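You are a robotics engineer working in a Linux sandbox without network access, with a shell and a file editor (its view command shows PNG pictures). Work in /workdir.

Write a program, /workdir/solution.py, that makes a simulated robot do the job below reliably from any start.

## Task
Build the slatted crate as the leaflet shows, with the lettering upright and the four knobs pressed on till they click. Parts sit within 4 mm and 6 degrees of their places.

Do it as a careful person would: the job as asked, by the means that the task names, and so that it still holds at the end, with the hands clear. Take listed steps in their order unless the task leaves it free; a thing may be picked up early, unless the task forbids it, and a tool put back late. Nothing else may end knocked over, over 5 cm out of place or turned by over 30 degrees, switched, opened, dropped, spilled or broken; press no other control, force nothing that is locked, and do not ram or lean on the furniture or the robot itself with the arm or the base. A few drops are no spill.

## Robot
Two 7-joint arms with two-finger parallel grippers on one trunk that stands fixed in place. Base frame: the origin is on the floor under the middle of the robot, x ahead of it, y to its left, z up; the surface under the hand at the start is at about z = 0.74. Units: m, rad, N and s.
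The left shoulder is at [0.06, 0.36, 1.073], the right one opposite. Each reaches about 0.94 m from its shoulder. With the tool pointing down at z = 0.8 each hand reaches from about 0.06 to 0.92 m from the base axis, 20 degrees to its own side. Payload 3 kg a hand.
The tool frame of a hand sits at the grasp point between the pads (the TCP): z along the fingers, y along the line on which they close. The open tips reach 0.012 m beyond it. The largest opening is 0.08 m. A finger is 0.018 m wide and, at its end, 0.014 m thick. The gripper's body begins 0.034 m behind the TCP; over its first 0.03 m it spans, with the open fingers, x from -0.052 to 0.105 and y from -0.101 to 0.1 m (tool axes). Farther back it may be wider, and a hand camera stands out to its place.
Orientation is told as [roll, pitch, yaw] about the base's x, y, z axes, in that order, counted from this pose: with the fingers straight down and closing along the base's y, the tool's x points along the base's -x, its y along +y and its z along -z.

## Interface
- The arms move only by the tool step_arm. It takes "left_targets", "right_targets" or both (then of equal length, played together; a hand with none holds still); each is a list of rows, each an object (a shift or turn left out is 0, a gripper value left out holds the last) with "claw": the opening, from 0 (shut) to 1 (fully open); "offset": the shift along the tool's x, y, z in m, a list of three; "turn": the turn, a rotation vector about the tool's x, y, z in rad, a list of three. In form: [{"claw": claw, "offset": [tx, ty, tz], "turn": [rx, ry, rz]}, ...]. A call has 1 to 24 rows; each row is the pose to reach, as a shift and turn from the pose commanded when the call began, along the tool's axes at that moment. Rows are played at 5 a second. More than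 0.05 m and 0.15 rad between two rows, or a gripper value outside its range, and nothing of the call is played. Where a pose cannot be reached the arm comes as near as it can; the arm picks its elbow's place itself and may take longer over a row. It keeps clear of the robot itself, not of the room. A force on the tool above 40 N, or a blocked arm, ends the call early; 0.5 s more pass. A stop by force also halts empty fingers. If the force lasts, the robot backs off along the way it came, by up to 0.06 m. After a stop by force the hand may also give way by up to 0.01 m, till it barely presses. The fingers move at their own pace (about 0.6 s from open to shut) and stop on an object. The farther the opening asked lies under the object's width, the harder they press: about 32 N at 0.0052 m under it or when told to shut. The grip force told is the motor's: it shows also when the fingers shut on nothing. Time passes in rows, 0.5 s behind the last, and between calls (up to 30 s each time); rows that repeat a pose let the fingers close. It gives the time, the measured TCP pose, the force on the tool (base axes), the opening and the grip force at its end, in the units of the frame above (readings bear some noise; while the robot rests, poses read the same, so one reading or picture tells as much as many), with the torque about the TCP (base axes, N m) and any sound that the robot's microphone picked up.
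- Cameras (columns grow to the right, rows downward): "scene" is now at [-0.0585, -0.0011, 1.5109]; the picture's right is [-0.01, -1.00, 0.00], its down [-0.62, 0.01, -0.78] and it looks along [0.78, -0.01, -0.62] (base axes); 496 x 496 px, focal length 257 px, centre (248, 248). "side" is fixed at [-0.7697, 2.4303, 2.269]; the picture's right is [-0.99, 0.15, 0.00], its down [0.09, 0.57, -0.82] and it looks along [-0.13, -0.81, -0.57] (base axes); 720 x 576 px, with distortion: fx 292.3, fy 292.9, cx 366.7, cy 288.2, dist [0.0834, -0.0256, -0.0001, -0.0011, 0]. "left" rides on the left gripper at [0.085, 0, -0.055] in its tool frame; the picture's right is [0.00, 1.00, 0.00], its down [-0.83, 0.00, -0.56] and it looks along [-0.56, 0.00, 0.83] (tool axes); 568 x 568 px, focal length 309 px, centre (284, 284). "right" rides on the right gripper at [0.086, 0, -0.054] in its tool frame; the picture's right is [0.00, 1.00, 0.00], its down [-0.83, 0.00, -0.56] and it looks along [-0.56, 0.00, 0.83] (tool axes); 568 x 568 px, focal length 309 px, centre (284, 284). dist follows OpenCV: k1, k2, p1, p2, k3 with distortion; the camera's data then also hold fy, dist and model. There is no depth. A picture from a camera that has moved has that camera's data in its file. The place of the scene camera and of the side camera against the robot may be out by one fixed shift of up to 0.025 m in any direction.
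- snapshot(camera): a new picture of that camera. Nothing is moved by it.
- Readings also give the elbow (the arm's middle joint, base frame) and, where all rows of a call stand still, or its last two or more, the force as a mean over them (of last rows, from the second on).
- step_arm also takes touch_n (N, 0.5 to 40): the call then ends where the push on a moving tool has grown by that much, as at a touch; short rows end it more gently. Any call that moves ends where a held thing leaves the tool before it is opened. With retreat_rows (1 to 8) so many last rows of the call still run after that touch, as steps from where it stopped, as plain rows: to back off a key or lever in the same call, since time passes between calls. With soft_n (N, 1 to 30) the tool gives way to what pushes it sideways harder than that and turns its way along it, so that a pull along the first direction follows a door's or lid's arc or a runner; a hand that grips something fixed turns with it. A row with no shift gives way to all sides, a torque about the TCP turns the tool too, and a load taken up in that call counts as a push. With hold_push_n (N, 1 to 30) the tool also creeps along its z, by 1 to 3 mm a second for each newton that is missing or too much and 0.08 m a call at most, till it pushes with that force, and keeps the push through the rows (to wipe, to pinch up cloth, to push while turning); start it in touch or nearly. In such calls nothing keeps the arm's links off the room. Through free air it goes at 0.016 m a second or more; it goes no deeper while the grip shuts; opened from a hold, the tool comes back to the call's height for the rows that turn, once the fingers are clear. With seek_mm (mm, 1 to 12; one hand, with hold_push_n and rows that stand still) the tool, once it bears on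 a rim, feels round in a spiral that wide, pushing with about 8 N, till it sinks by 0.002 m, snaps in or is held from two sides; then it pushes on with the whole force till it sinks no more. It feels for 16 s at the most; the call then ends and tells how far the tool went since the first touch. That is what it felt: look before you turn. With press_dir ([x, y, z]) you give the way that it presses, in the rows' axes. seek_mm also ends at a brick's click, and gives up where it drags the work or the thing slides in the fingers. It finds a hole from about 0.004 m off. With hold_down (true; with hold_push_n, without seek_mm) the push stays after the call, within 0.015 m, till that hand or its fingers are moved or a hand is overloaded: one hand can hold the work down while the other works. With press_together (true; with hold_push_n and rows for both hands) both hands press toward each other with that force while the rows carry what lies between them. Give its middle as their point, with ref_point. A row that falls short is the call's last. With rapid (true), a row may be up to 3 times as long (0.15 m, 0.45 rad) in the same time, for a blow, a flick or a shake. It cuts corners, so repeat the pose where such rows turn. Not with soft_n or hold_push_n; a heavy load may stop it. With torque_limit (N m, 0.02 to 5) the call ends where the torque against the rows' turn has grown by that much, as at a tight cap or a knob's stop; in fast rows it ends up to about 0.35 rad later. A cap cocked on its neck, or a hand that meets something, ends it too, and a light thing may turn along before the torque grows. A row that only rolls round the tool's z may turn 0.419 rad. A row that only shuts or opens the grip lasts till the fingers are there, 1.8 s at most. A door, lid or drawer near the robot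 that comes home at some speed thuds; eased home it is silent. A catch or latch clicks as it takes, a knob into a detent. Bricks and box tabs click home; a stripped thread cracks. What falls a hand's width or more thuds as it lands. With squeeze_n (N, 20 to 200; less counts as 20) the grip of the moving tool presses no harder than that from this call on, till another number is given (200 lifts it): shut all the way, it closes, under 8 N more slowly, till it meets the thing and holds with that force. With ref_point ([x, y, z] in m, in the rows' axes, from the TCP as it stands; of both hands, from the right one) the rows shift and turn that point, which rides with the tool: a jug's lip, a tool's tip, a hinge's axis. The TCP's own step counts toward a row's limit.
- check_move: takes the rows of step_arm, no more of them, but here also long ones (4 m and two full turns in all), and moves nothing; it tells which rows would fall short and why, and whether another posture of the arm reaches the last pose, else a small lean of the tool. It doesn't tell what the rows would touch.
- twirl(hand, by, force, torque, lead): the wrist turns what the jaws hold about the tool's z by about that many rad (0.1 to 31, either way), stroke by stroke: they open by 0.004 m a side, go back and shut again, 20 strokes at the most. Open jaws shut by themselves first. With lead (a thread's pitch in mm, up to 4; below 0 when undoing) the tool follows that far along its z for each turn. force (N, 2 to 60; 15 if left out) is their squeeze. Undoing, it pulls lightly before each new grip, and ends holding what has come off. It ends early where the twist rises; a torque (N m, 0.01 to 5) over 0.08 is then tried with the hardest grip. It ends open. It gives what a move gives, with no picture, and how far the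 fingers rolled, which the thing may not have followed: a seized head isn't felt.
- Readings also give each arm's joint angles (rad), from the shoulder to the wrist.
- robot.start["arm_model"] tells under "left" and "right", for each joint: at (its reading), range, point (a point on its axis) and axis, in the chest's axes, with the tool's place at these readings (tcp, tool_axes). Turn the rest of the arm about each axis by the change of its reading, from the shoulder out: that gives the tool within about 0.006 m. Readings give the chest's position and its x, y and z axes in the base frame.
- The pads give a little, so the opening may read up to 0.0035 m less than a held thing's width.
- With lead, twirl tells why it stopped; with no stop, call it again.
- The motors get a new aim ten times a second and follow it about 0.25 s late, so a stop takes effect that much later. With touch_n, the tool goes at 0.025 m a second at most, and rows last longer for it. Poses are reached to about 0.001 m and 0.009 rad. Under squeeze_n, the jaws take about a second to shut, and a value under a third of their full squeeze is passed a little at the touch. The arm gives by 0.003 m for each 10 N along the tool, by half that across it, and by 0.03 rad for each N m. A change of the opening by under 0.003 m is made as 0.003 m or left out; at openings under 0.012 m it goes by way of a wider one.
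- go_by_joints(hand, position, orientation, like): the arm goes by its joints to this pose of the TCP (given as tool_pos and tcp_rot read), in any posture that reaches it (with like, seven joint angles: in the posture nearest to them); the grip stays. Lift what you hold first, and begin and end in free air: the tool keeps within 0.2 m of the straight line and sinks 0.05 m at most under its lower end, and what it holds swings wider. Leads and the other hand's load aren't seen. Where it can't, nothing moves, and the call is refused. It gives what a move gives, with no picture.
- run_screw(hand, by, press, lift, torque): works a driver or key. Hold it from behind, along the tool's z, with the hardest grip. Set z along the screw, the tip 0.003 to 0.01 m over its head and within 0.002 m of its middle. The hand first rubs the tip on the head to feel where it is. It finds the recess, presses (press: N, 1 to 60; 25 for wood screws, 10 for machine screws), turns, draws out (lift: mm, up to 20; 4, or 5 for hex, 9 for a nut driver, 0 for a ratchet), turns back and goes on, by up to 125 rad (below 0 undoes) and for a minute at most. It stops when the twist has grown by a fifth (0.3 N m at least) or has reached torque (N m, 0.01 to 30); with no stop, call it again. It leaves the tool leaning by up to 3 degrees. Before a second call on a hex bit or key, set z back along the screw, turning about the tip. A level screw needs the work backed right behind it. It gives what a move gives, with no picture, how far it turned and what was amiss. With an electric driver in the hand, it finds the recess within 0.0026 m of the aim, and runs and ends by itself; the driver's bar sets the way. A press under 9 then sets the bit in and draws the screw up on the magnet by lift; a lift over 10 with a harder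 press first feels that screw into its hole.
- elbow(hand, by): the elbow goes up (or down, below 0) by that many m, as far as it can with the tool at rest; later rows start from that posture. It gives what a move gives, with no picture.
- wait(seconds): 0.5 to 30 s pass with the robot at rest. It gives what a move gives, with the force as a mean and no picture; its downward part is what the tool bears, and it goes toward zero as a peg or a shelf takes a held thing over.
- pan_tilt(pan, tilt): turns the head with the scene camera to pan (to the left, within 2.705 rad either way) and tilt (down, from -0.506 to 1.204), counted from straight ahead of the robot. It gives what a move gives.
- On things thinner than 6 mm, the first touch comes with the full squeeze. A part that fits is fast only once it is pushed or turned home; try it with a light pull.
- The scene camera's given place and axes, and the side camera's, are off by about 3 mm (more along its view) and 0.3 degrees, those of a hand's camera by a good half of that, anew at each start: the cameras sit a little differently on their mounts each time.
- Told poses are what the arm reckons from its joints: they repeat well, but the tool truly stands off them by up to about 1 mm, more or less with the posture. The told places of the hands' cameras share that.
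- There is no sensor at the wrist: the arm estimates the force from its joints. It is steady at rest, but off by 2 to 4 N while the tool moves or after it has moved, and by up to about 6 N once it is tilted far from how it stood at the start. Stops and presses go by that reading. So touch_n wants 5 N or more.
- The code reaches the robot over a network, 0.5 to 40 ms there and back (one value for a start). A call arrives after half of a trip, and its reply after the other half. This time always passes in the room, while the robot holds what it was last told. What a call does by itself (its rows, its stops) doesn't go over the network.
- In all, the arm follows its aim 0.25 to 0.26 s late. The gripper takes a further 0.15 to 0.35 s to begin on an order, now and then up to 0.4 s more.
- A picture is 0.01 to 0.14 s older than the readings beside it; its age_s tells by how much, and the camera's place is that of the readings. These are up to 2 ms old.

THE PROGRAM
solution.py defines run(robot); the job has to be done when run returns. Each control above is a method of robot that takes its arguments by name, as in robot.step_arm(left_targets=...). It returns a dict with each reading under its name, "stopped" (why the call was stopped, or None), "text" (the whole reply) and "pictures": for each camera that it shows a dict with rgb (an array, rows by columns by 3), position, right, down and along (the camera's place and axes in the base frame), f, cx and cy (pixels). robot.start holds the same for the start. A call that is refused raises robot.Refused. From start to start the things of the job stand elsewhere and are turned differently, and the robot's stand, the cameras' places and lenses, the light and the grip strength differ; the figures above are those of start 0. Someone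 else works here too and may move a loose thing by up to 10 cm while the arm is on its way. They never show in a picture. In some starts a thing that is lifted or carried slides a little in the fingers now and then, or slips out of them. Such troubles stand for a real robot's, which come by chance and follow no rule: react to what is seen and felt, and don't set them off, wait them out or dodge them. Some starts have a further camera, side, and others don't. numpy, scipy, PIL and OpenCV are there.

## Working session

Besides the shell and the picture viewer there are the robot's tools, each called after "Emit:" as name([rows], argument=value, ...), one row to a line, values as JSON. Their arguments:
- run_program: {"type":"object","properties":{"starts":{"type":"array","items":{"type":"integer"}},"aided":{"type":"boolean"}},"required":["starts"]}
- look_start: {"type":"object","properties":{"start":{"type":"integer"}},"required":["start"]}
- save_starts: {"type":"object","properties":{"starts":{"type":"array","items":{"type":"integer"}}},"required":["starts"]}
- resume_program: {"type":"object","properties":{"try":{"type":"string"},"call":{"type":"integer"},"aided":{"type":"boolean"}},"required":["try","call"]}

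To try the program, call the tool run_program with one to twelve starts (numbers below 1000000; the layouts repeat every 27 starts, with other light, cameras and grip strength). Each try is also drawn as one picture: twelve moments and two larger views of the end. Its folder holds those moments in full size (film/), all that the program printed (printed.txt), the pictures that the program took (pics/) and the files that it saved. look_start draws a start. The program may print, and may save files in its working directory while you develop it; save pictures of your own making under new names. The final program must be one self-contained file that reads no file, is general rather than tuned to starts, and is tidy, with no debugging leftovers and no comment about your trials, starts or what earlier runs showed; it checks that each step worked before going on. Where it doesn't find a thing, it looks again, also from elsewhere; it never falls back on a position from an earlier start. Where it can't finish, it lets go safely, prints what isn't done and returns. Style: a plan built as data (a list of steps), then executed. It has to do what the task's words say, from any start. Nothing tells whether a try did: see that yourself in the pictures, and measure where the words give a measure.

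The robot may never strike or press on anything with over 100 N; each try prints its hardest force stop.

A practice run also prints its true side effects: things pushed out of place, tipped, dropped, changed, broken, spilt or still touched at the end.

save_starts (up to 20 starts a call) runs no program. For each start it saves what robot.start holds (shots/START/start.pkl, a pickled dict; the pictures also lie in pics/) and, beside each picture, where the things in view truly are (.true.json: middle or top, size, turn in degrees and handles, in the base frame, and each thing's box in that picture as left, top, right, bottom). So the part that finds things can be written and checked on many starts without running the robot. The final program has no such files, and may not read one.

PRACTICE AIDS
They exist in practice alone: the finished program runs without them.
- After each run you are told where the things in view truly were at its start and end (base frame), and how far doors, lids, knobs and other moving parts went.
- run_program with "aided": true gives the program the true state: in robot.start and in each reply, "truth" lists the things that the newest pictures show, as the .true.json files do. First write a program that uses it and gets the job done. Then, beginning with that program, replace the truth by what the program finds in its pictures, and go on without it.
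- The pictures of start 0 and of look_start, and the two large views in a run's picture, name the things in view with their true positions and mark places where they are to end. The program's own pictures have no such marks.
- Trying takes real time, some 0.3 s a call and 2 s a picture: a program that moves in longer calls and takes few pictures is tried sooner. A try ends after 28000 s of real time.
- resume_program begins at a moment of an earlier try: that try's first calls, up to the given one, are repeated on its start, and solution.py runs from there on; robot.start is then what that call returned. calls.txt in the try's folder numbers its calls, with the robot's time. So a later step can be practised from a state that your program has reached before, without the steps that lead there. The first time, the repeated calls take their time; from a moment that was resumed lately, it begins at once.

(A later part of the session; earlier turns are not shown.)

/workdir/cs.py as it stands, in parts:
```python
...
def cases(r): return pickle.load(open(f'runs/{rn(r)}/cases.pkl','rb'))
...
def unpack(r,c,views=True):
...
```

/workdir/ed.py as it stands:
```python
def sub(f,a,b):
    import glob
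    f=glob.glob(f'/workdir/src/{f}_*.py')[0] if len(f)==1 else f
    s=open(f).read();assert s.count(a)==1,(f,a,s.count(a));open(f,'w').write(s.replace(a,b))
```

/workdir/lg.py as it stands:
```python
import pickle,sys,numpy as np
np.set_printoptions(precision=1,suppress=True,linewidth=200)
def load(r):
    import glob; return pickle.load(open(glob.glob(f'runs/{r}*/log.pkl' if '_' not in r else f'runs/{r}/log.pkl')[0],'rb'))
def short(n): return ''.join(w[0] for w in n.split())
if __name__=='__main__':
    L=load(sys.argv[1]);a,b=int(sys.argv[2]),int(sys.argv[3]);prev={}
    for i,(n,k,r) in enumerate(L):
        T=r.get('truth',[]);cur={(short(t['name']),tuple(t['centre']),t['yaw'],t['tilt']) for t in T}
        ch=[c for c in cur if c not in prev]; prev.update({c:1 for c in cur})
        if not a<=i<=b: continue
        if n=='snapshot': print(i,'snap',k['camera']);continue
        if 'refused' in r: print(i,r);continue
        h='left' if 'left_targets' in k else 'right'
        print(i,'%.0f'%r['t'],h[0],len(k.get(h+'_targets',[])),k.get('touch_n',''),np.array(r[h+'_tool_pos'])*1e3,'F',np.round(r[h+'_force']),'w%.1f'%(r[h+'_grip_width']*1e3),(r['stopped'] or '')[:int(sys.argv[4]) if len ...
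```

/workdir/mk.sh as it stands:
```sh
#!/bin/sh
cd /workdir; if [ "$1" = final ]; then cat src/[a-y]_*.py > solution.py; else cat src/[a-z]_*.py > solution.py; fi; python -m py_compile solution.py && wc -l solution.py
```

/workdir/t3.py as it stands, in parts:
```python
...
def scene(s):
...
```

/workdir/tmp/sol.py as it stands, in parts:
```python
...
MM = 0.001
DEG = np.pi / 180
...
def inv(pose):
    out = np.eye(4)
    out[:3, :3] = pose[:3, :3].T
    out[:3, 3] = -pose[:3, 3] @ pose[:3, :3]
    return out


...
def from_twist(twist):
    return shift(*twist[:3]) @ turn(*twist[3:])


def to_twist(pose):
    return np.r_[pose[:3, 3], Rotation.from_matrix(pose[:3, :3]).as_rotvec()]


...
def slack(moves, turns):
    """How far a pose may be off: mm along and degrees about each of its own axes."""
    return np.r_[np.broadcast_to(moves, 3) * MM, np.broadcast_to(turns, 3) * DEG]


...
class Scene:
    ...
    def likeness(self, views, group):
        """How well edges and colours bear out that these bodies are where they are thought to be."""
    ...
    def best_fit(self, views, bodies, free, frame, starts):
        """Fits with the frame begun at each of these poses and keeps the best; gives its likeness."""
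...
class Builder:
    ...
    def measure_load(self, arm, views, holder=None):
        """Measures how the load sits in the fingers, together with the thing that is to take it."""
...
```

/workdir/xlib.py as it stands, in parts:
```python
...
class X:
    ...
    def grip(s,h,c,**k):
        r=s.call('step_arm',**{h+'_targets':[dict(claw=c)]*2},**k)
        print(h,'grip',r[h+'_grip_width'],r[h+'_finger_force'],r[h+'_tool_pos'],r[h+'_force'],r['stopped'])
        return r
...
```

```bash
cd /workdir && python lg.py 025_start106 212 266 20; cat c4.py
```

```text
212 snap left
213 snap right
214 459 r 15  [ 659.3 -500.1 1019.8] F [ 0.  0. -3.] w80.2 
215 462 l 15  [637.5 338.8 822.2] F [-1. -5.  0.] w24.3 
216 snap left
217 464 l 3  [638.  337.1 800.2] F [-0. -2.  0.] w24.3 
218 466 l 7 7 [638.7 337.8 773.4] F [ 1. -2. -1.] w24.3 
219 467 l 3  [638.6 337.8 773.4] F [ 1. -2. -1.] w6.1 
220 469 l 6  [638.  337.6 801.1] F [-0. -4. -4.] w6.1 
221 474 l 21  [636.4 -66.  917.8] F [-1. -2.  0.] w6.1 
222 477 r 12  [ 587.  -251.1 1017.4] F [-2. -1.  2.] w80.2 
223 snap right
224 snap left
225 486 l 2  [637.1 -65.2 914.7] F [-0. -2. -0.] w6.1 
226 490 l 21 7 [637.6 -64.6 854.6] F [-0. -3. -2.] w6.1 stopped in row 18 (l
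227 492 l 8  [636.1 -65.3 920.4] F [-1. -1. -3.] w6.1 
228 snap right
229 snap left
230 496 l 2  [635.6 -65.4 911.8] F [-1. -1.  0.] w6.1 
231 499 l 21 7 [635.7 -65.5 874.8] F [-2. -0. -0.] w6.1 stopped in row 13 (l
232 501 l 6  [635.9 -65.1 917.8] F [-2. -3. -2.] w6.1 
233 snap right
234 snap left
235 505 l 2  [637.8 -65.3 912.1] F [ 0. -2. -1.] w6.1 
236 509 l 21 7 [638.2 -64.6 856.8] F [-1. -2. -1.] w6.1 stopped in row 17 (l
237 511 l 8  [637.7 -65.6 918.2] F [ 1. -4. -2.] w6.1 
238 snap right
239 snap left
240 515 l 2  [634.8 -65.2 913.1] F [ 0. -1. -2.] w6.1 
241 519 l 21 7 [634.5 -64.5 859.9] F [-1. -2. -1.] w6.1 stopped in row 16 (l
242 521 l 7  [634.7 -65.4 919.2] F [-1. -1. -1.] w6.1 
243 snap right
244 snap left
245 525 l 2  [636.9 -64.  911.8] F [-2. -2.  0.] w6.1 
246 530 l 21 7 [636.2 -63.1 846.3] F [-1. -0. -1.] w6.1 stopped in row 19 (l
247 532 l 9  [636.2 -64.7 918.7] F [-1. -2. -2.] w6.1 
248 snap right
249 snap left
250 536 l 2  [636.3 -67.4 911.5] F [-1. -1. -0.] w6.1 
251 539 l 21 7 [636.1 -67.8 881.9] F [-2. -1.  1.] w6.1 stopped in row 10 (l
252 541 l 5  [636.2 -66.1 917.6] F [-1. -2. -3.] w6.1 
253 542 l 2  [636.3 -66.1 917.7] F [-1. -2. -3.] w6.1 
254 542 r 2  [ 587.  -251.2 1017.3] F [-0. -2.  2.] w80.2 
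255 546 r 12  [ 659.7 -500.1 1019.5] F [-1. -1.  0.] w80.2 
256 551 l 24  [648.1 446.2 801.8] F [-1. -3. -3.] w6.1 
257 552 l 4  [649.2 524.7 800.7] F [-0. -0. -2.] w6.1 
258 snap left
259 554 l 2  [648.9 524.7 798.2] F [ 0. -1. -1.] w6.1 
260 556 l 8 7 [649.1 524.9 771.2] F [-0. -2. -0.] w6.1 
261 558 l 3  [649.1 524.9 771.2] F [-0. -2. -0.] w23.9 
262 559 l 4  [648.9 524.3 804.6] F [ 1. -1. -2.] w23.9 
263 561 l 5  [648.5 524.1 818.3] F [-1. -3. -3.] w23.9 
264 snap left
265 562 l 2  [648.6 524.1 818.2] F [-1. -3. -3.] w23.9 
266 563 r 2  [ 659.5 -499.9 1019.6] F [-1. -0. -1.] w80.2 
# measure_load cases
from cs import *
r=sys.argv[1];ims=[]
for at in map(int,sys.argv[2:]):
    B,(b,arm,V,*A),kw=case(r,'measure_load',at)
    g0=to_twist(arm.grip.pose);B.measure_load(arm,V,*A,**kw);g=to_twist(arm.grip.pose);f=lambda g:np.r_[g[:3]/MM,g[3:]/DEG].round(1)
    print(at,f(g0),f(g),'L%.2f'%B.scene.likeness(V,[arm.load]),A and (A[0].pose[:2,3]/MM,yaw_of(A[0].pose)/DEG,'%.2f'%B.scene.likeness(V,B.scene.group(A[0]))), f(to_twist(arm.grasp.held@DOWN)))
    ims+=[draw(v,[arm.load]+(B.scene.group(A[0]) if A and arm.load.kind!='knob' else []),B.scene.bodies,3,arm.load.kind=='knob') for v in V]
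mont(ims,3,'tmp/a.png',(480,480))
```

```bash
cd /workdir && python c4.py 106 224 229 234 239 244 249 2>&1 | tail; python c4.py 106 224 229 >/dev/null; python lg.py 025_start106 280 308 20 | grep -v snap
```

```text
224 [-0.2  0.  -0.3  0.   0.1  0. ] [ 1.4  0.3  1.3 -4.   0.3 -0.1] L0.66 (array([639.8,   7.9]), np.float64(176.79914697021186), '0.72') [0. 0. 8. 0. 0. 0.]
229 [ 1.4  0.3  1.3 -4.   0.3 -0.1] [ 0.7  0.3 -1.1 -3.9  0.2 -0.2] L0.67 (array([639.6,   8.1]), np.float64(176.7376582061189), '0.78') [0. 0. 8. 0. 0. 0.]
234 [ 0.7  0.3 -1.1 -3.9  0.2 -0.2] [ 0.5  0.1 -1.  -3.6 -3.3 -0.2] L0.66 (array([640.1,   8.1]), np.float64(176.76563366778325), '0.77') [0. 0. 8. 0. 0. 0.]
239 [ 0.5  0.1 -1.  -3.6 -3.3 -0.2] [ 0.7  0.2 -0.2 -3.6 -3.3 -0.2] L0.69 (array([639.9,   8.1]), np.float64(176.75203944824878), '0.75') [0. 0. 8. 0. 0. 0.]
244 [ 0.7  0.2 -0.2 -3.6 -3.3 -0.2] [ 0.5  0.2 -1.1 -3.6 -3.6 -0.2] L0.65 (array([640. ,   7.9]), np.float64(176.81217559772233), '0.78') [0. 0. 8. 0. 0. 0.]
249 [ 0.5  0.2 -1.1 -3.6 -3.6 -0.2] [ 0.8  0.1 -1.5 -3.7 -3.9 -0.1] L0.64 (array([639.7,   7.9]), np.float64(176.74229765301226), '0.78') [0. 0. 8. 0. 0. 0.]
280 601 l 3  [599.2 541.5 777.7] F [-3. -2. -2.] w52.1 
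281 603 l 6 7 [598.7 541.6 753. ] F [-1. -3.  0.] w52.1 
282 605 l 3  [599.1 541.2 753. ] F [-1. -3. -1.] w32.7 
283 606 l 6  [598.9 540.8 780.9] F [-1. -3. -5.] w32.7 
284 612 l 24  [666.6  57.5 955.5] F [-2. -2. -2.] w32.7 
285 613 l 5  [ 670.8   21.9 1013.8] F [-2. -1. -2.] w32.7 
286 615 r 0  [ 659.5 -500.2 1019.6] F [-1. -1. -0.] w80.2 
287 622 r 24  [ 628.6 -124.9 1103.6] F [ 1. -0.  2.] w23.9 
288 623 r 3  [ 627.7 -108.5 1106.2] F [-0. -1.  1.] w23.9 
289 624 r 3  [ 618.5  -65.5 1066.7] F [ 0. -2.  1.] w23.9 
292 632 r 2  [ 618.1  -59.6 1058.6] F [ 1. -4.  1.] w23.9 
293 634 r 11 7 [ 610.4  -23.4 1025.4] F [-0. -3.  3.] w23.9 
294 636 r 3  [ 610.6  -23.5 1025.4] F [ 0. -4.  3.] w6.1 
295 638 l 3  [ 671.2   22.1 1013.9] F [-1. -1. -2.] w51.7 
296 640 l 9  [ 656.7   80.9 1079.8] F [-4. -2. -3.] w51.7 
297 645 l 22  [ 660.1  500.7 1018.8] F [-2. -2.  0.] w79.8 
298 651 r 24  [645.3 -53.4 887.2] F [ 0. -1.  1.] w6.1 
299 654 r 12  [660.6 -66.1 918.8] F [ 1. -0.  0.] w6.1 
300 657 l 15  [ 540.2  100.9 1017.8] F [-1. -1. -2.] w79.8 
303 662 r 2  [662.6 -67.8 912.6] F [-0. -0.  1.] w6.1 
304 666 r 21 7 [662.7 -67.7 837.5] F [0. 1. 3.] w6.1 stopped in row 21 (r
305 668 r 3  [662.7 -67.7 837.5] F [0. 0. 2.] w23.9 
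306 669 r 4  [662.4 -67.4 873.4] F [-2. -1.  2.] w23.9 
```

View /workdir/tmp/a.png

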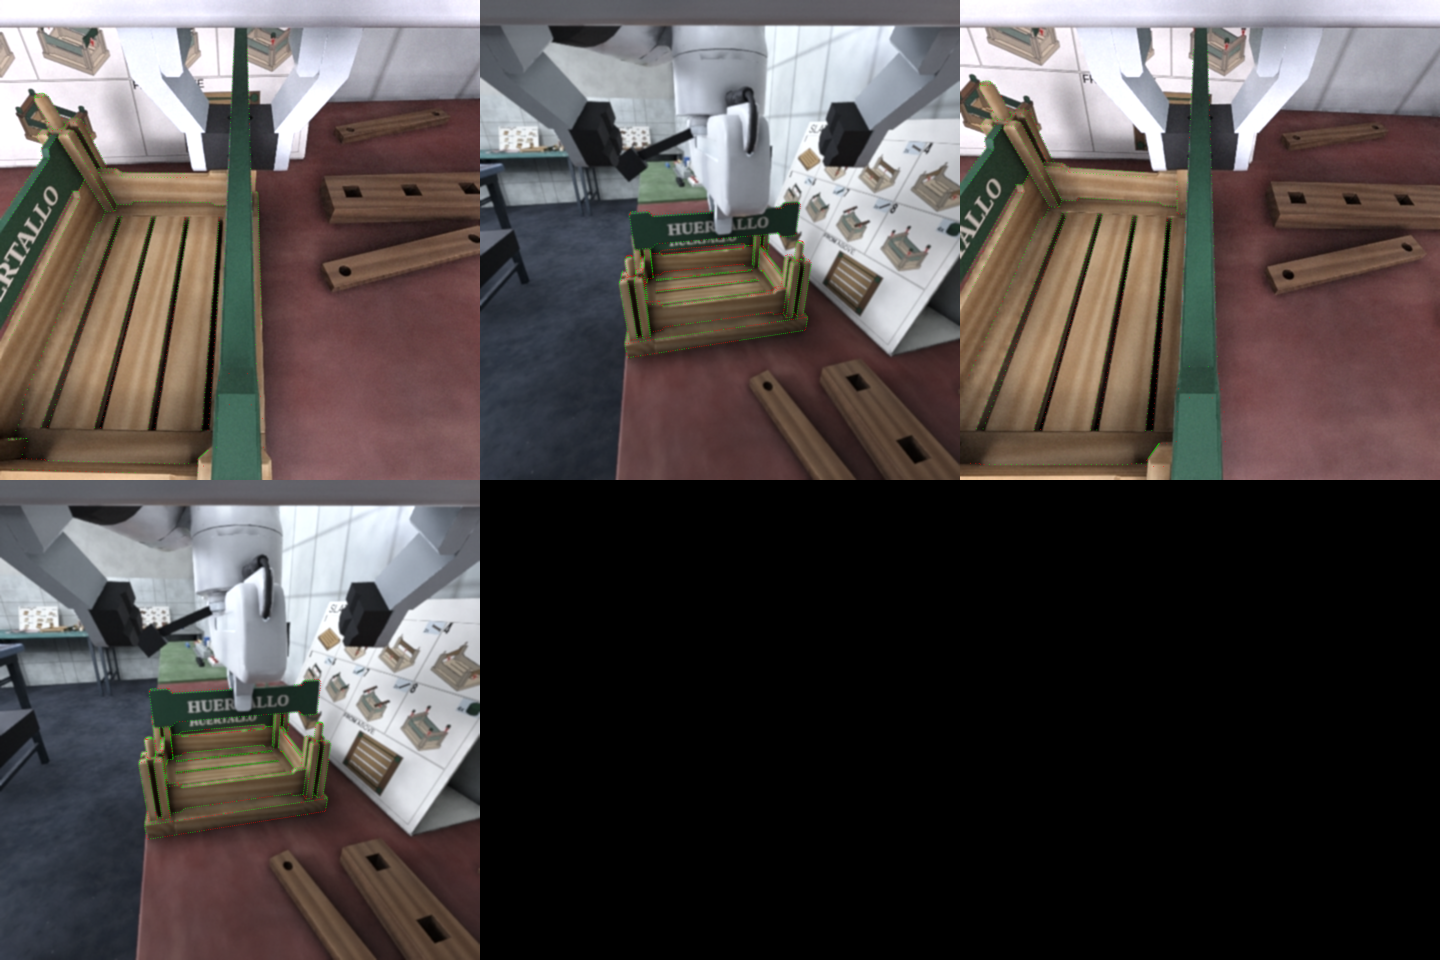

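```bash
cd /workdir && cat src/b_vision.py | sed -n 1,220p; grep -n "def fit_held" -A22 src/c_scene.py; cat cs.py
```

```text
# ---------------------------------------------------------------- pictures

NOMINAL_MOUNT = shift(0.085, 0, -0.055) @ turn(y=-np.arctan2(85, 125)) @ turn(z=np.pi / 2)


def finger_bodies(tool, opening):
    return [Body('finger', turn(z=angle) @ shift(y=opening / 2), tool) for angle in (0, np.pi)]


def hand_bodies(tool, opening):
    return finger_bodies(tool, opening) + [Body('palm', np.eye(4), tool), Body('camera', np.eye(4), tool)]


def out_of_sight(camera, points, blockers, owner=None):
    """Which points lie behind the blockers, or so near their outline that edges would mix."""
    covered = np.zeros(len(points), bool)
    for body in blockers:
        to_body = inv(body.world)
        eye = apply(to_body, camera)
        rays = apply(to_body, points) - eye
        rays[np.abs(rays) < 1e-9] = 1e-9
        margin = -1.3 * MM if body is owner else 1.0 * MM
        low, high = body.shape.boxes[:, 0] - margin - eye, body.shape.boxes[:, 1] + margin - eye
        a, b = low[:, None] / rays, high[:, None] / rays
        enter, leave = np.minimum(a, b).max(2), np.maximum(a, b).min(2)
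        covered |= ((enter < leave) & (leave > 0) & (enter < 1 - 2 * MM / norm(rays))).any(0)
    return covered


class View:
    """A picture of a hand's camera, with a map for each colour that tells the things apart."""

    def __init__(self, picture, tool, mount, hands):
        self.tool, self.mount = tool, mount
        self.focal, self.centre = picture['f'], np.array([picture['cx'], picture['cy']]) - 0.5
        self.hands = hands
        rgb = np.asarray(picture['rgb'], np.float32)
        self.image = cv2.GaussianBlur(rgb, (0, 0), 0.7)
        self.clear = self.mask_without(self.hands)
        self.colours = self.sort_colours(rgb)

    @property
    def camera(self):
        return self.tool.pose @ self.mount.pose

    def project(self, points):
        local = apply(inv(self.camera), points)
        depth = np.maximum(local[..., 2], 1e-4)
        return local[..., :2] / depth[..., None] * self.focal + self.centre, depth

    @staticmethod
    def read(layer, pixels):
        """A layer's values at a 2-D array of pixel positions; zero outside the picture."""
        return cv2.remap(layer, np.clip(pixels, -9, 9999).astype(np.float32), None, cv2.INTER_LINEAR)

    def mask_without(self, bodies):
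        mask = np.ones(self.image.shape[:2], np.uint8)
        for body in bodies:
            for box in body.shape.boxes:
                pixels, depth = self.project(apply(body.world, list(itertools.product(*box.T))))
                if depth.min() > 0.005:
                    cv2.fillConvexPoly(mask, cv2.convexHull(np.clip(pixels, -9999, 9999).astype(np.int32)), 0)
        return cv2.erode(mask, np.ones((5, 5), np.uint8)).astype(np.float32)

    def sort_colours(self, rgb):
        """Colours are judged against the red table's, which cancels cast and exposure."""
        level = np.log(cv2.GaussianBlur(rgb, (0, 0), 1.2) + 6)
        red, warm, bright = level[..., 0] - level[..., 1], level[..., 1] - level[..., 2], level[..., 1]
        reddish = (red > 0.22) & (red - warm > 0.2)
        if reddish.sum() < 500:
            reddish = red - warm >= np.percentile(red - warm, 99)
        red = red / max(np.median(red[reddish]), 0.25)
        warm, bright = warm - np.median(warm[reddish]), bright - np.median(bright[reddish])
        tinted = ramp(warm, 0.05, 0.12)
        green = cv2.morphologyEx(ramp(-red, 0.25, 0.6) * ramp(warm, -0.07, 0.02), cv2.MORPH_CLOSE, np.ones((7, 7)))
        wood = tinted * ramp(red, -0.2, 0.05)
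        maps = {'green': green, 'wood': wood, 'light': wood * ramp(bright, 0.0, 0.45),
                'table': (1 - tinted) * ramp(red, 0.25, 0.5), 'part': np.maximum(green, wood),
                'white': (1 - tinted) * ramp(-red, -0.4, -0.2) * ramp(bright, 0.2, 0.6)}
        return {name: layer.astype(np.float32) for name, layer in maps.items()}

    def hidden(self, points, blockers, owner=None):
        if len(points) == 0 or len(blockers) == 0:
            return np.zeros(len(points), bool)
        pixels, depth = self.project(points)
        corners, corner_depth = self.project(np.array([apply(body.world, body.shape.corners) for body in blockers]))
        overlap = (corners.min(1) < pixels.max(0) + 4) & (corners.max(1) > pixels.min(0) - 4)
        near = itertools.compress(blockers, overlap.all(1) & (corner_depth.min(1) < depth.max()))
        return out_of_sight(self.camera[:3, 3], points, near, owner)

    def visible_edges(self, body, blockers):
        """Indices of the body's edge points that should show in this picture."""
        shape = body.shape
        towards = apply(inv(body.world), self.camera[:3, 3]) - shape.points
        front_a, front_b = (towards * shape.normal_a).sum(1) > 0, (towards * shape.normal_b).sum(1) > 0
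        points = apply(body.world, shape.points)
        pixels, _ = self.project(points)
        inside = ((pixels > 8) & (pixels < np.array(self.image.shape[1::-1]) - 9)).all(1)
        index = np.flatnonzero(((front_a != front_b) | (front_a & shape.sharp)) & inside)
        return index[~self.hidden(points[index], list(blockers) + self.hands, body)]

    def seek_edges(self, pixels, across, reach):
        """For each point: how far across lies the likeliest edge (pixels), and its contrast."""
        offsets = np.arange(-2 * reach - 1.5, 2 * reach + 1.6, 0.5)
        line = pixels[:, None] + offsets[:, None] * across[:, None]
        along = across[:, None, ::-1] * [1, -1]
        profile = sum(self.read(self.image, line + side * along) for side in (-1.5, 0, 1.5)) / 3
        slope = norm(profile[:, 2:] - profile[:, :-2])
        left, here, right = slope[:, :-2], slope[:, 1:-1], slope[:, 2:]
        place = offsets[2:-2] + 0.25 * (right - left) / np.maximum(2 * here - left - right, 1e-6)
        contrast = here / (norm(profile[:, 2:-2]) + 40) * ((here > left) & (here >= right))
        best = np.argmax(contrast / (contrast + 0.1) * np.exp(-0.5 * (offsets[2:-2] / reach) ** 2), 1)
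        rows = np.arange(len(pixels))
        return np.clip(place[rows, best], -99, 99), contrast[rows, best]


# ---------------------------------------------------------------- fitting shapes to pictures

# How far edges are sought in the rounds of a fit, in pixels.
COARSE, FINE = (4, 2.5, 1.5, 1, 1), (1.5, 1, 1)


def slack(moves, turns):
    """How far a pose may be off: mm along and degrees about each of its own axes."""
    return np.r_[np.broadcast_to(moves, 3) * MM, np.broadcast_to(turns, 3) * DEG]


def match_edges(view, body, index, reach):
    """Edge points, their misfit in pixels, its change as they move, their weight and contrast."""
    pose, camera = body.world, view.camera
    points = apply(pose, body.shape.points[index])
    pixels, depth = view.project(points)
    along = view.project(points + body.shape.steps[index] @ pose[:3, :3].T)[0] - pixels
    across = unit(along)[:, ::-1] * [1, -1]
    misfit, contrast = view.seek_edges(pixels, across, reach)
    change = np.c_[across * view.focal, -(across * (pixels - view.centre)).sum(1)] / depth[:, None]
    weight = np.minimum(norm(along) / 6, 0.8) * np.minimum(depth / 0.17, 1) ** 2  # close up, edges look rounded
    return points, misfit, change @ camera[:3, :3].T, weight, contrast


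def fit(views, bodies, free, blockers=(), reaches=COARSE):
    """Moves the free frames ({frame: slack}) till the bodies' edges lie on those in the pictures."""
    column = {frame: slice(6 * i, 6 * i + 6) for i, frame in enumerate(free)}
    begun = {frame: frame.pose for frame in free}
    stiffness = np.concatenate(list(free.values())) ** -2.0
    blockers = list(dict.fromkeys([*bodies, *blockers]))
    seen = []
    for stage, reach in enumerate(np.repeat(reaches, 2)):
        if stage % 6 == 0:
            seen = [(view, body, view.visible_edges(body, blockers)) for view in views for body in bodies]
        drift = np.concatenate([to_twist(inv(begun[frame]) @ frame.pose) for frame in free])
        normal, pull = np.diag(stiffness), -stiffness * drift
        for view, body, index in seen:
            if len(index) == 0:
                continue
            points, misfit, change, weight, contrast = match_edges(view, body, index, reach)
            weight = weight * ramp(contrast, 0.008, 0.06) / (1 + (misfit / (0.5 * reach)) ** 2) ** 2
            jacobian = np.zeros((len(index), len(pull)))
            movers = [(frame, frame.world, 1) for frame in body.chain()]
            for frame, pose, sign in movers + [(view.tool, view.tool.pose, -1), (view.mount, view.camera, -1)]:
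                if frame in column:
                    lever = np.cross(points - pose[:3, 3], change)
                    jacobian[:, column[frame]] += sign * np.c_[change @ pose[:3, :3], lever @ pose[:3, :3]]
            normal += jacobian.T @ (jacobian * weight[:, None])
            pull += jacobian.T @ (weight * misfit)
        step = np.linalg.solve(normal, pull)
        for frame in free:
            frame.pose = frame.pose @ from_twist(step[column[frame]])


def edge_support(views, bodies, blockers=()):
    """The share of the bodies' visible edges that show where they should; less if one of many pictures has them all."""
    blockers = list(dict.fromkeys([*bodies, *blockers]))
    found, expected = 0.0, dict.fromkeys(views, 0.0)
    for view, body in itertools.product(views, bodies):
        index = view.visible_edges(body, blockers)
        if len(index):
            _, misfit, _, weight, contrast = match_edges(view, body, index, 1)
            found += (weight * (np.abs(misfit) < 1) * ramp(contrast, 0.01, 0.03)).sum()
            expected[view] += weight.sum()
    total = sum(expected.values())
    return found / (1 + total + (len(views) > 2) * max(0, 5 * max(expected.values()) - 4 * total))


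def colour_support(views, body, blockers=()):
    """The share of the body's bulk that has its colour in the pictures; None if none of it shows."""
    shape = body.shape
    points = apply(body.world, shape.core)
    others = [other for other in blockers if other is not body]
    found = expected = 0.0
    for view in views:
        pixels = view.project(points)[0][None]
        shows = view.read(view.clear, pixels)[0] * ~view.hidden(points, others)
        found += (shows * view.read(view.colours[shape.colour.replace('light', 'wood')], pixels)[0]).sum()
        expected += shows.sum()
    return found / expected if expected > 0.08 * len(points) else None


# ---------------------------------------------------------------- finding things on the table

class Overview:
    """Pictures laid over each other as seen from above, without the things that are known already."""

    CELL = 3 * MM
    ORIGIN = np.array([0.36, -0.78])
    SIZE = (250, 540)

    def __init__(self, views, known=()):
        self.views, self.layers = views, {}
        self.masks = [view.clear * view.mask_without(known) for view in views]
        self.places = np.stack(np.indices(self.SIZE), -1) * self.CELL + self.ORIGIN

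    def readings(self, colour, height):
        """For each picture: its colour map at that height, and how much it counts at each place."""
        points = np.dstack([self.places, np.full(self.SIZE, height)])
        for view, mask in zip(self.views, self.masks):
            pixels, _ = view.project(points)
            rays = view.camera[:3, 3] - points
122:    def fit_held(self, views, part, free, grip):
123-        """Fits a part in the fingers. If it fits clearly better a way off, it has slid there."""
124-        plain = self.best_fit(views, [part], free, grip, [grip.pose])
125-        unmoved = {frame: frame.pose for frame in free}
126-        if plain < 0.65 and part.kind != 'knob':
127-            hunt = Hunt(views, part.shape, self.others([part]))
128-            poses = hunt.best(hunt.jolted(np.tile(part.world, (20000, 1, 1)), 10 * MM))
129-            self.best_fit(views, [part], free, grip, [grip.pose, *inv(grip.parent.world) @ poses @ inv(part.pose)])
130-        for size in (1, 0.5, 0.25):
131-            jolts = [from_twist(sign * size * row) for row in np.diag(free[grip]) for sign in (1, -1)]
132-            self.best_fit(views, [part], free, grip, [grip.pose] + [grip.pose @ jolt for jolt in jolts])
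133-            likeness = self.fit_lengthwise(views, part, free, grip)
134-        if likeness < 1.08 * plain:
135-            restore(unmoved)
136-
137-    def settle(self, views, group, poses, watcher=None):
138-        """Fits a thing on the table, with what it holds; gives its likeness. Parts have play in a rack."""
139-        root = group[0]
140-        free = {root: resting(poses[0]), **({watcher.tool: BETWEEN_ARMS} if watcher else {})}
141-        on_table = root.kind in FIXTURES or root.apart(poses[0], root.levelled(poses[0])) < 2.5 * MM
142-        likeness = self.best_fit(views, group, free, root, [*map(root.levelled, poses)] if on_table else poses)
143-        upright = {part: part.pose for part in group[1:] if root.kind in SLOTS}
144-        play, axis = (IN_HOLE, 'z') if root.kind == 'post rack' else (IN_SLOT, 'x')
# recorded cases
from load import *
import lg,io,os
from functools import lru_cache
def rn(r): return os.path.basename(sorted(glob.glob(f'/workdir/runs/*_start{r}'))[-1]) if '_' not in str(r) else r
@lru_cache(None)
def cases(r): return pickle.load(open(f'runs/{rn(r)}/cases.pkl','rb'))
@lru_cache(None)
def pics(r):
    L=lg.load(rn(r));P=sorted((f for f in glob.glob(f'runs/{rn(r)}/pics/*.png') if not os.path.basename(f).startswith('000')),key=lambda f:int(os.path.basename(f).split('_')[0]))
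    return L,dict(zip([i for i,l in enumerate(L) if l[0]=='snapshot'],P))
def unpack(r,c,views=True):
    class U(pickle.Unpickler):
        def persistent_load(s,p):
            if p[0]=='class': return getattr(sol,p[1])
            if p[0]=='view' and views:
                v=View.__new__(View);todo.append((v,p));return v
    todo=[];out=U(io.BytesIO(c[2])).load()
    for v,p in todo:
        L,P=pics(r);cam=L[p[1]][1]['camera']
        v.__init__(dict(L[p[1]][2]['pictures'][cam],rgb=cv2.imread(P[p[1]])[:,:,::-1]),*p[2:]);v.index=p[1]
    return out
def case(r,name,at=0): return unpack(r,next(c for c in cases(r) if c[1]==name and c[0]>=at))
if __name__=='__main__':
    # rebuild cases.pkl of a run by replaying its own program
    import rp,types
    r=rn(sys.argv[1]);src=open(f'runs/{r}/solution.py').read().split('_plain_run = run')[0]+open('src/z_debug.py').read()
    m=types.ModuleType('m');exec(src,m.__dict__);R=rp.Replay(r);R.pics=[os.path.abspath(p) for p in pics(r)[1].values()];os.makedirs('tmp/rb'+r,exist_ok=True);os.chdir('tmp/rb'+r)
    try: m.run(R)
    except rp.End as e: print(e)
    os.system(f'cp cases.pkl /workdir/runs/{r}/')
```

```bash
cd /workdir && sh mk.sh && cat > c16.py <<'E'
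# roll of held parts, current vs stiff
from cs import *
from multiprocessing import Pool
def one(a):
    r,i=a;c=cases(r)[i];out=[]
    for sl in (slack((8,.5,8),(.4,10,.4)),slack((8,.3,8),(.08,10,.4))):
        sol.IN_HAND=sl
        B,(b,arm,V,*A),kw=unpack(r,c)
        if arm.load.kind=='knob': return None
        try: B.measure_load(arm,V,*A,**kw)
        except Trouble as e: return None
        g=to_twist(arm.grip.pose);out.append(np.r_[g[:3]/MM,g[3:]/DEG,100*B.scene.likeness(V,[arm.load])].round(1))
    return r,c[0],lg.short(arm.load.kind),len(V),out
if __name__=='__main__':
    J=[(r,i) for r in sys.argv[1:] for i,c in enumerate(cases(r)) if c[1]=='measure_load']
    R=[x for x in Pool(os.cpu_count()).map(one,J,1) if x]
    print(len(R))
    for x in R:
        a,b=x[4]
        if abs(a[3])>1.0 or abs(b[3])>0.7 or abs(a[5])>1: print(*x[:4],a,b)
E
nproc; time OMP_NUM_THREADS=1 python c16.py 106 103 96 93 91 90
```

```text
2430 solution.py
2
94
106 224 lgs 2 [ 1.4  0.3  1.3 -4.   0.3 -0.1 66. ] [ 1.4  0.3  1.6 -4.2  0.3 -0.1 68. ]
106 229 lgs 2 [ 0.7  0.3 -1.1 -3.9  0.2 -0.2 66.7] [ 0.7  0.1 -1.2 -4.   0.2 -0.1 67. ]
106 234 lgs 2 [ 0.5  0.1 -1.  -3.6 -3.3 -0.2 66.2] [ 0.5  0.1 -1.  -3.9 -3.3 -0.2 67.1]
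106 239 lgs 2 [ 0.7  0.2 -0.2 -3.6 -3.3 -0.2 68.8] [ 0.7  0.2 -0.4 -3.7 -3.3 -0.2 71.1]
106 244 lgs 2 [ 0.5  0.2 -1.1 -3.6 -3.6 -0.2 65.3] [ 0.8  0.2  0.5 -3.6 -3.6 -0.2 72.6]
106 249 lgs 2 [ 0.8  0.1 -1.5 -3.7 -3.9 -0.1 64. ] [ 0.8  0.2 -1.5 -3.6 -3.8 -0.2 64.1]
106 258 lgs 1 [ 0.3  0.2  1.5 -3.6 -3.4 -0.1 88.7] [ 0.3  0.3  1.3 -3.7 -3.4 -0.1 88.7]
106 291 lgs 2 [ 0.3 -0.2  1.2  0.   0.2 -0.2 64. ] [ 1.1 -0.6  1.7 -2.1  0.1 -0.4 69.6]
real	4m47.690s
user	9m18.444s
sys	0m1.228s
```

```bash
cd /workdir && cat src/b_vision2.py; sed -n 1,225p src/c_scene.py
```

```text
# ---------------------------------------------------------------- finding a part in any pose

class Traces:
    """The edges and the colour in a picture that the known things do not account for."""

    BINS = 12

    def __init__(self, view, known, colour):
        self.view = view
        image = np.clip(70 * np.log(view.image / 20 + 1), 0, 255).astype(np.uint8)
        dx, dy = (cv2.Sobel(image, cv2.CV_32F, *order) for order in ((1, 0), (0, 1)))
        slant = np.arctan2(2 * (dx * dy).sum(2), (dx ** 2 - dy ** 2).sum(2)) / 2 + np.pi / 2
        edges = (cv2.Canny(image, 14, 24, L2gradient=True) > 0) & (view.clear > 0)
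        explained = np.full(edges.shape, np.nan, np.float32)
        for body in known:
            index = view.visible_edges(body, known)
            points, steps = body.shape.points[index], body.shape.steps[index]
            for a, b in zip(*(view.project(apply(body.world, points + side * steps))[0] for side in (-0.5, 0.5))):
                cv2.line(explained, np.int32(a.round()), np.int32(b.round()), np.arctan2(*(b - a)[::-1]), 2)
        edges &= ~(np.abs(np.sin(slant - explained)) < 0.4)
        self.distances = np.array([
            cv2.distanceTransform(np.uint8(~edges | (np.abs(np.sin(slant - angle)) > 0.27)), cv2.DIST_L2, 3)
            for angle in np.arange(self.BINS) * np.pi / self.BINS])
        alike = [body for body in known if (body.shape.colour, colour) in ((colour, colour), ('light', 'wood'))]
        tint = cv2.morphologyEx(view.colours[colour], cv2.MORPH_CLOSE, np.ones((7, 7), np.uint8))
        self.tint = cv2.GaussianBlur(tint * (0.65 + 0.35 * view.mask_without(alike)), (0, 0), 1.5)
        self.shows = np.pad(view.clear[1:-1, 1:-1], 1)

    def cells(self, pixels):
        return tuple(np.clip(pixels[..., i] + 0.5, 0, self.shows.shape[1 - i] - 1).astype(np.int32) for i in (1, 0))

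    def colour_at(self, points):
        cells = self.cells(self.view.project(points)[0])
        return np.array([(self.tint[cells] * self.shows[cells]).sum(1), self.shows[cells].sum(1)])

    def edges_at(self, shape, index, poses, blur):
        eyes = np.einsum('ni,nij->nj', self.view.camera[:3, 3] - poses[:, :3, 3], poses[:, :3, :3])
        front_a, front_b = (eyes @ normal[index].T > (normal * shape.points).sum(1)[index]
                            for normal in (shape.normal_a, shape.normal_b))
        pixels = self.view.project(spread(poses, shape.points[index]))[0]
        along = self.view.project(spread(poses, (shape.points + shape.steps)[index]))[0] - pixels
        bins = np.round(np.arctan2(along[..., 1], along[..., 0]) * self.BINS / np.pi).astype(np.int32) % self.BINS
        cells = self.cells(pixels)
        weight = ((front_a != front_b) + 0.4 * (front_a & front_b & shape.sharp[index])) * self.shows[cells]
        return np.array([(weight / (1 + (self.distances[(bins, *cells)] / blur) ** 2)).sum(1), weight.sum(1)])


class Hunt:
    """Finds a part that lies anyhow: many guesses are improved and thinned out in turns."""

    def __init__(self, views, shape, known):
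        self.shape, self.known = shape, known
        self.traces = [Traces(view, known, shape.colour) for view in views]
        self.chance = np.random.default_rng(0)

    @staticmethod
    def share(counts):
        found, expected = sum(counts)
        return found / (expected + 0.15 * expected.max() + 1e-6)

    def colour(self, poses, count):
        points = spread(poses, self.shape.core[np.linspace(0, len(self.shape.core) - 1, count).astype(int)])
        return self.share(trace.colour_at(points) for trace in self.traces)

    def score(self, poses, count=140, blur=1.5):
        index = np.linspace(0, len(self.shape.points) - 1, count).astype(int)
        return self.colour(poses, count // 2) * self.share(trace.edges_at(self.shape, index, poses, blur)
                                                           for trace in self.traces)

    def jolted(self, poses, size):
        extent = (self.shape.high - self.shape.low) ** 2
        jolts = self.chance.normal(0, size, (len(poses), 6)) * (self.chance.random((len(poses), 6)) < 0.5)
        change = np.tile(np.eye(4), (len(poses), 1, 1))
        change[:, :3, :3] = Rotation.from_rotvec(2.5 * jolts[:, 3:] / np.sqrt(extent.sum() - extent)).as_matrix()
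        change[:, :3, 3] = jolts[:, :3] * (1 + 2 * (extent > 0.01))
        return poses @ shift(*self.shape.middle) @ change @ shift(*-self.shape.middle)

    def strewn(self, relief, centre, radius, count=200000):
        """Poses round the centre, each about on top of what stands there."""
        shape, chance = self.shape, self.chance
        turns = (Rotation.from_rotvec(chance.uniform(0, 2 * np.pi, (count, 1)) * UP)
                 * Rotation.create_group('O')[chance.integers(24, size=count)])
        poses = np.tile(shift(*centre), (count, 1, 1))
        poses[:, :3, :3] = turns.as_matrix()
        poses[:, :2, 3] += chance.normal(0, radius / 2, (count, 2))
        poses = self.jolted(poses @ shift(*-shape.middle), 12 * MM)
        poses[:, 2, 3] -= np.quantile(relief.gaps(spread(poses, chance.choice(shape.core, 12))), 0.1, 1)
        return poses[(np.abs(poses[:, 2, :3]) @ (shape.high - shape.low) < 0.14) & (poses[:, 2, 3] < TABLE_Z + 0.2)]

    def best(self, poses):
        poses = poses[np.argsort(-self.colour(poses, 8))[:20000]]
        for blur, keep, points in ((6, 2500, 40), (4, 600, 60), (2.5, 150, 90), (1.5, 50, 140)):
            scores = self.score(poses, points, blur) * ~clashes(self.shape, poses, self.known)
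            order = np.argsort(-scores)
            bins = np.c_[poses[order, :3, 3] / 0.01, np.abs(poses[order, 2, :3]) * 4].round()
            order = order[np.sort(np.unique(bins, axis=0, return_index=True)[1])[:keep]]
            poses, scores = poses[order], scores[order]
            for _ in range(int(60 / blur)):
                trials = self.jolted(poses, 0.8 * blur * MM)
                gains = self.score(trials, points, blur)
                poses[gains > scores], scores = trials[gains > scores], np.maximum(gains, scores)
        return poses[np.argsort(-scores)[:6]]


def face_picture(views, pose, half_x, half_y):
    """The brightness of an oblong round the pose, a pixel to the mm, as seen from its z; None if it faces away."""
    facing = [unit(view.camera[:3, 3] - pose[:3, 3]) @ pose[:3, 2] for view in views]
    xs, ys = np.meshgrid(np.arange(-half_x, half_x + 1), np.arange(half_y, -half_y - 1, -1))
    points = apply(pose, np.dstack([xs, ys, 0 * xs]) * MM)
    pictures = [view.read(view.image, view.project(points)[0]).mean(2) * share ** 2
                for view, share in zip(views, facing) if share > 0.25]
    return sum(pictures) if pictures else None


def uprightness(views, part):
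    """Above zero if the part's z points to its top, as told by a knob's hole or a slat's lettering."""
    if part.kind == 'knob':
        ends = [face_picture(views, part.world @ turn(x=angle) @ shift(z=10 * MM), 7, 7) for angle in (0, np.pi)]
        top, bottom = (0.7 if end is None else cv2.blur(end, (3, 3))[5:10, 5:10].min() / max(np.quantile(end, 0.7), 0.01)
                       for end in ends)
        return top - bottom
    if part.kind == 'long green slat':
        word = cv2.putText(np.zeros((60, 400), np.uint8), 'HUERTALLO', (0, 50), cv2.FONT_HERSHEY_TRIPLEX, 2, 255, 3)
        left, top, width, height = cv2.boundingRect(word)
        word = cv2.resize(word[top:top + height, left:left + width], (122, 14), interpolation=cv2.INTER_AREA)
        faces = [face_picture(views, part.world @ spin @ turn(x=np.pi / 2) @ shift(z=3 * MM), 70, 13)
                 for spin in spins(part.kind)]
        return sum(sign * cv2.matchTemplate(np.float32(face), np.float32(word[::sign, ::sign]), cv2.TM_CCOEFF_NORMED).max()
                   for face in faces if face is not None for sign in (1, -1))
    return 1.0 if part.kind == 'post' else part.world[2, 2]


# ---------------------------------------------------------------- what is known of the scene

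IN_SLOT = slack((0.3, 2, 0.05), (6, 0.02, 0.2))
IN_HOLE = slack((1, 1, 0.05), (2, 2, 6))
BETWEEN_ARMS = slack(1, 0.1)
POSTURE = slack(0.4, 0.05)
FIXTURES = ('floor', 'leaflet', 'post rack', 'long rack', 'short rack')
LOOSE = ('bar',) * 2 + ('knob',) * 4


def resting(pose):
    """The slack of a thing that rests so: it may slide and turn on what carries it."""
    upright = np.abs(pose[2, :3]) == np.abs(pose[2, :3]).max()
    return slack(np.where(upright, 0.3, 10), np.where(upright, 5, 0.1))


class Relief:
    """The height of whatever stands at each place; behind and beside the table stand walls."""

    CELL = 1.5 * MM
    ORIGIN = np.array([0.36, -0.96])
    SIZE = (540, 1280)

    def __init__(self, bodies, table):
        self.heights = np.full(self.SIZE, 2.0 if table else TABLE_Z, np.float32)
        self.widened = {}
        if table:
            back, side = table.half + (0.005, 0.18)
            self.paint(apply(table.pose, oblong(-1, back, -side, side, 0)))
        self.walls, self.heights = self.heights, np.full(self.SIZE, TABLE_Z, np.float32)
        boxes = [apply(body.world, list(itertools.product(*box.T))) for body in bodies for box in body.shape.boxes]
        for corners in sorted(boxes, key=lambda corners: corners[:, 2].max()):
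            self.paint(corners)

    def cells(self, points):
        return np.round((points[..., :2] - self.ORIGIN) / self.CELL).astype(np.int32)

    def paint(self, corners):
        outline = cv2.convexHull(self.cells(corners)[:, ::-1].copy())
        cv2.fillConvexPoly(self.heights, outline, float(corners[:, 2].max()))

    def gap(self, points, margin):
        return self.gaps(points, margin).min(-1)

    def gaps(self, points, margin=0):
        """The height of each point over anything that stands within margin of it."""
        size = 2 * round(margin / self.CELL) + 1
        if size not in self.widened:
            disc = cv2.getStructuringElement(cv2.MORPH_ELLIPSE, (size, size))
            self.widened[size] = np.maximum(cv2.dilate(self.heights, disc), self.walls)
        cells = np.clip(self.cells(points), 0, np.array(self.SIZE) - 1)
        return points[..., 2] - self.widened[size][cells[..., 0], cells[..., 1]]


class Scene:
    def __init__(self):
        self.bodies, self.table = [], None

    def all(self, kind):
        return [body for body in self.bodies if body.kind == kind]

    @property
    def floor(self):
        return self.all('floor')[0]

    @property
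    def racks(self):
        return [body for body in self.bodies if body.kind in SLOTS]

    def loose(self):
        return [body for body in self.bodies if body.parent is None and body.kind not in FIXTURES]

    def racks_for(self, kind):
        return self.all(kind.split()[0] + ' rack')

    def vacant(self, holder, kind):
        """The free places for parts of that kind in a rack or in the crate."""
        taken = [part.pose[:3, 3] for part in self.group(holder)[1:]]
        places = SLOTS.get(holder.kind, PLACES[kind])
        return [place for place in places if all(norm(place[:3, 3] - spot) > 8 * MM for spot in taken)]

    def group(self, root):
        """A thing and the parts that sit in it."""
        return [root] + [body for body in self.bodies if body.parent is root]

    def others(self, bodies):
        return [body for body in self.bodies if body not in bodies]

    def relief(self, without=(), extra=()):
        return Relief(self.others(without) + list(extra), self.table)

    def likeness(self, views, group):
        """How well edges and colours bear out that these bodies are where they are thought to be."""
        if group[0].kind not in FIXTURES and clashes(group[0].shape, group[0].world[None], self.others(group))[0]:
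            return 0.0
        blockers = [*self.others(group), *group]
        colours = [colour_support(views, body, blockers) for body in group if body.kind not in SLOTS]
        colours = [share for share in colours if share is not None] or [float(group[0].kind in SLOTS)]
        worst = np.quantile(colours, 0.3 * (group[0].kind == 'floor'))
        return edge_support(views, group, blockers) * (np.mean(colours) + worst) / 2

    def best_fit(self, views, bodies, free, frame, starts):
        """Fits with the frame begun at each of these poses and keeps the best; gives its likeness."""
        begun, results = {other: other.pose for other in free}, []
        for start, reaches in [(starts[0], FINE), *((start, COARSE) for start in starts)]:
            restore({**begun, frame: start})
            fit(views, bodies, free, self.bodies, reaches)
            results.append((self.likeness(views, bodies), {other: other.pose for other in free}))
        likeness, poses = max(results, key=lambda result: result[0])
        restore(poses)
        return likeness

    def fit_lengthwise(self, views, part, free, frame):
        """Tries the part at places along its length, of which its long edges tell nothing; gives its likeness."""
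        axis = (inv(frame.world) @ part.world)[:3, np.argmax(part.shape.high)]
        starts = [frame.pose @ shift(*axis * step * MM) for step in sorted(range(-21, 22, 3), key=abs)
                  if abs(step) * MM < part.shape.high.max() / 3]
        return self.best_fit(views, [part], free, frame, starts)

    def fit_held(self, views, part, free, grip):
        """Fits a part in the fingers. If it fits clearly better a way off, it has slid there."""
        plain = self.best_fit(views, [part], free, grip, [grip.pose])
        unmoved = {frame: frame.pose for frame in free}
        if plain < 0.65 and part.kind != 'knob':
            hunt = Hunt(views, part.shape, self.others([part]))
            poses = hunt.best(hunt.jolted(np.tile(part.world, (20000, 1, 1)), 10 * MM))
            self.best_fit(views, [part], free, grip, [grip.pose, *inv(grip.parent.world) @ poses @ inv(part.pose)])
        for size in (1, 0.5, 0.25):
            jolts = [from_twist(sign * size * row) for row in np.diag(free[grip]) for sign in (1, -1)]
            self.best_fit(views, [part], free, grip, [grip.pose] + [grip.pose @ jolt for jolt in jolts])
            likeness = self.fit_lengthwise(views, part, free, grip)
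        if likeness < 1.08 * plain:
            restore(unmoved)

    def settle(self, views, group, poses, watcher=None):
        """Fits a thing on the table, with what it holds; gives its likeness. Parts have play in a rack."""
        root = group[0]
        free = {root: resting(poses[0]), **({watcher.tool: BETWEEN_ARMS} if watcher else {})}
        on_table = root.kind in FIXTURES or root.apart(poses[0], root.levelled(poses[0])) < 2.5 * MM
        likeness = self.best_fit(views, group, free, root, [*map(root.levelled, poses)] if on_table else poses)
        upright = {part: part.pose for part in group[1:] if root.kind in SLOTS}
        play, axis = (IN_HOLE, 'z') if root.kind == 'post rack' else (IN_SLOT, 'x')
        if upright and 0.2 < likeness < 0.8:
            for part, pose in upright.items():
                askew = [pose @ shift(z=-16 * MM) @ turn(**{axis: a * DEG}) @ shift(z=16 * MM) for a in (0, 6, -6)]
                self.best_fit(views, [part], {part: play}, part, askew)
            likeness = self.best_fit(views, group, {**free, **dict.fromkeys(upright, play)}, root, [root.pose])
            restore(upright)
        return likeness

    def locate(self, views, group):
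        """Looks all over the table for a thing that stands upright. Tells whether it is found."""
        root, before = group[0], group[0].pose
        overview = Overview(views, self.others(group))
        on_table = self.table.inset(overview.places)
        if root.kind == 'leaflet':
            score, root.pose = overview.find(as_delivered('leaflet edge'), np.arange(-30, 31, 2) * DEG, 1,
                                             on_table > 0.06)[0]
            fit(views, group, {root: resting(root.pose) * 2}, self.bodies, reaches=(10, 6, 3, 2, 1))
            return score > 0.2
        turns = [0] if root.kind == 'knob' else np.arange(0, 360 if len(group) > 1 else 180, 3) * DEG
        found = overview.find(group, turns, 5 if len(group) > 1 else 2, on_table > 0)
        if self.settle(views, group, [pose for _, pose in found]) > 0.25:
            if self.settle(views, group, [root.pose @ shift(*step) for step in NUDGES * 3 * MM]) > 0.35:
                return True
        root.pose = before
        return False

    def confirm(self, views, root, guesses=()):
        """Measures a thing anew where it is thought to be. Tells whether it is there."""
        group, before, watcher = self.group(root), root.pose, views[1] if len(views) == 2 else None
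        likeness = self.settle(views, group, [before, *guesses], watcher)
        for distance, angle in ((3 * MM, 0), (5 * MM, 2 * DEG), (5 * MM, -2 * DEG), (2 * MM, 0)):
            if likeness < 0.72:
                nearby = [root.pose @ shift(*step) @ turn(z=angle) for step in NUDGES * distance]
                likeness = self.settle(views, group, [root.pose] + nearby, watcher)
        if root.kind not in FIXTURES:
            likeness = self.fit_lengthwise(views, root, {root: resting(root.pose)}, root)
        if likeness < 0.45:
            root.pose = before
        return likeness >= 0.45

    def discover(self, views, kind):
        """Adds a thing of that kind that is not known yet, if the pictures show one."""
        group = as_delivered(kind)
        found = self.locate(views, group)
        if found:
            self.bodies += group
        return found

    def track_down(self, views, part, radius):
        """Looks for a missing part in any pose round where it was; gives the likeness of the best find."""
        holders = self.racks_for(part.kind) + [self.floor] * (part.kind != 'knob')
        berths = [(holder, place) for holder in holders for place in self.vacant(holder, part.kind)]
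        hunt = Hunt(views, part.shape, self.bodies)
        guesses = [*hunt.best(hunt.strewn(self.relief(self.all('leaflet')), part.middle, radius)),
                   *(holder.pose @ place for holder, place in berths)]
        overview = Overview(views, self.bodies)
        for attitude in (np.eye(4), turn(x=np.pi / 2)):
            guesses += [pose for _, pose in overview.find([Body(part.kind, part.levelled(attitude))],
                                                          np.arange(0, 360, 4) * DEG, 3,
                                                          self.table.inset(overview.places) > 0)]
        self.best_fit(views, [part], {part: slack(8, 8)}, part, guesses)
        self.fit_lengthwise(views, part, {part: slack(8, 8)}, part)
        pose = part.pose @ turn(x=np.pi * (uprightness(views, part) < 0))
        free = {part: slack(8, 8), **{view.tool: POSTURE for view in views}}
        likeness = self.best_fit(views, [part], free, part, [pose, part.levelled(pose)])
        part.pose = part.unrolled(part.pose)
        for (holder, place), spin in itertools.product(berths, spins(part.kind)):
            if part.apart(part.world, holder.pose @ place @ spin) < (3.5 if holder is self.floor else 7) * MM:
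                part.parent, part.pose = holder, place
        return likeness

    def calibrate(self, views):
        """Fits everything at once, which also tells how the cameras sit on the hands."""
        things = self.others(self.all('leaflet'))
        free = {body: slack((10, 10, 0.01), (0.01, 0.01, 5)) for body in things if body.parent is None}
        for body in free:
            body.pose = body.levelled(body.pose)
        free.update({view.mount: slack(2, 0.2) for view in views})
        fit(views, things, free, self.bodies, reaches=(6, 4, 3, 2, 1.5))
        free.update({view.tool: POSTURE for view in views})
        fit(views, things, free, self.bodies, FINE)
```

```bash
cd /workdir && python - <<'E'
from ed import sub
sub('c','''class Relief:''','''def squared(grip):
    """What is left of a load's shift in the hand if it can only slide and turn between the pads."""
    return from_twist(to_twist(grip) * [1, 0, 1, 0, 1, 0])


class Relief:''')
sub('c','''            self.best_fit(views, [part], free, grip, [grip.pose, *inv(grip.parent.world) @ poses @ inv(part.pose)])
''','''            slid = map(squared, inv(grip.parent.world) @ poses @ inv(part.pose))
            self.best_fit(views, [part], free, grip, [grip.pose, *slid])
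''')
sub('d','''from_twist(to_twist(inv(self.tool.pose) @ part.world @ grasp.pose) * [1, 0, 1, 0, 1, 0])''','''squared(inv(self.tool.pose) @ part.world @ grasp.pose)''')
E
sh mk.sh; python c4.py 106 224 291; python c3.py 91 0 90; python c3.py 90 0 150; cat runs/025_start91/printed.txt runs/025_start90/printed.txt
```

```text
2436 solution.py
224 [-0.2  0.  -0.3  0.   0.1  0. ] [ 1.1 -0.2  0.9 -0.7 -0.  -0.1] L0.68 (array([639.8,   7.9]), np.float64(176.7810288740782), '0.67') [0. 0. 8. 0. 0. 0.]
291 [ 0.1  0.  -0.2  0.  -0.1  0. ] [ 0.3 -0.2  1.2  0.   0.2 -0.2] L0.64 [] [ 49.5  10.2   0.    0.  127.3 127.3]
| 18:P1 | 31:P1 r^ >f | 62:P2 r^ >f | 79:P3 r^ >f 
l^k(562,28,750) 25:>(698,547 0°) r^k(565,100,750) 38:>(598,-252 0°) | 44:P1 r^ >f | 74:P2 r^ >f | 91:P3 r^ >f r^ 115:rpushk(913,-232,750)+13-7 128:rpushk(927,-240,750)+4-15! 144:conf k(931,-255,750)=0.00 
fit post 1: the post rack did not follow the hand
fit bar 1: the bar slipped out of the fingers
The crate is built.
push far parts into the open: the knob did not go where it was pushed
The crate is built.
```

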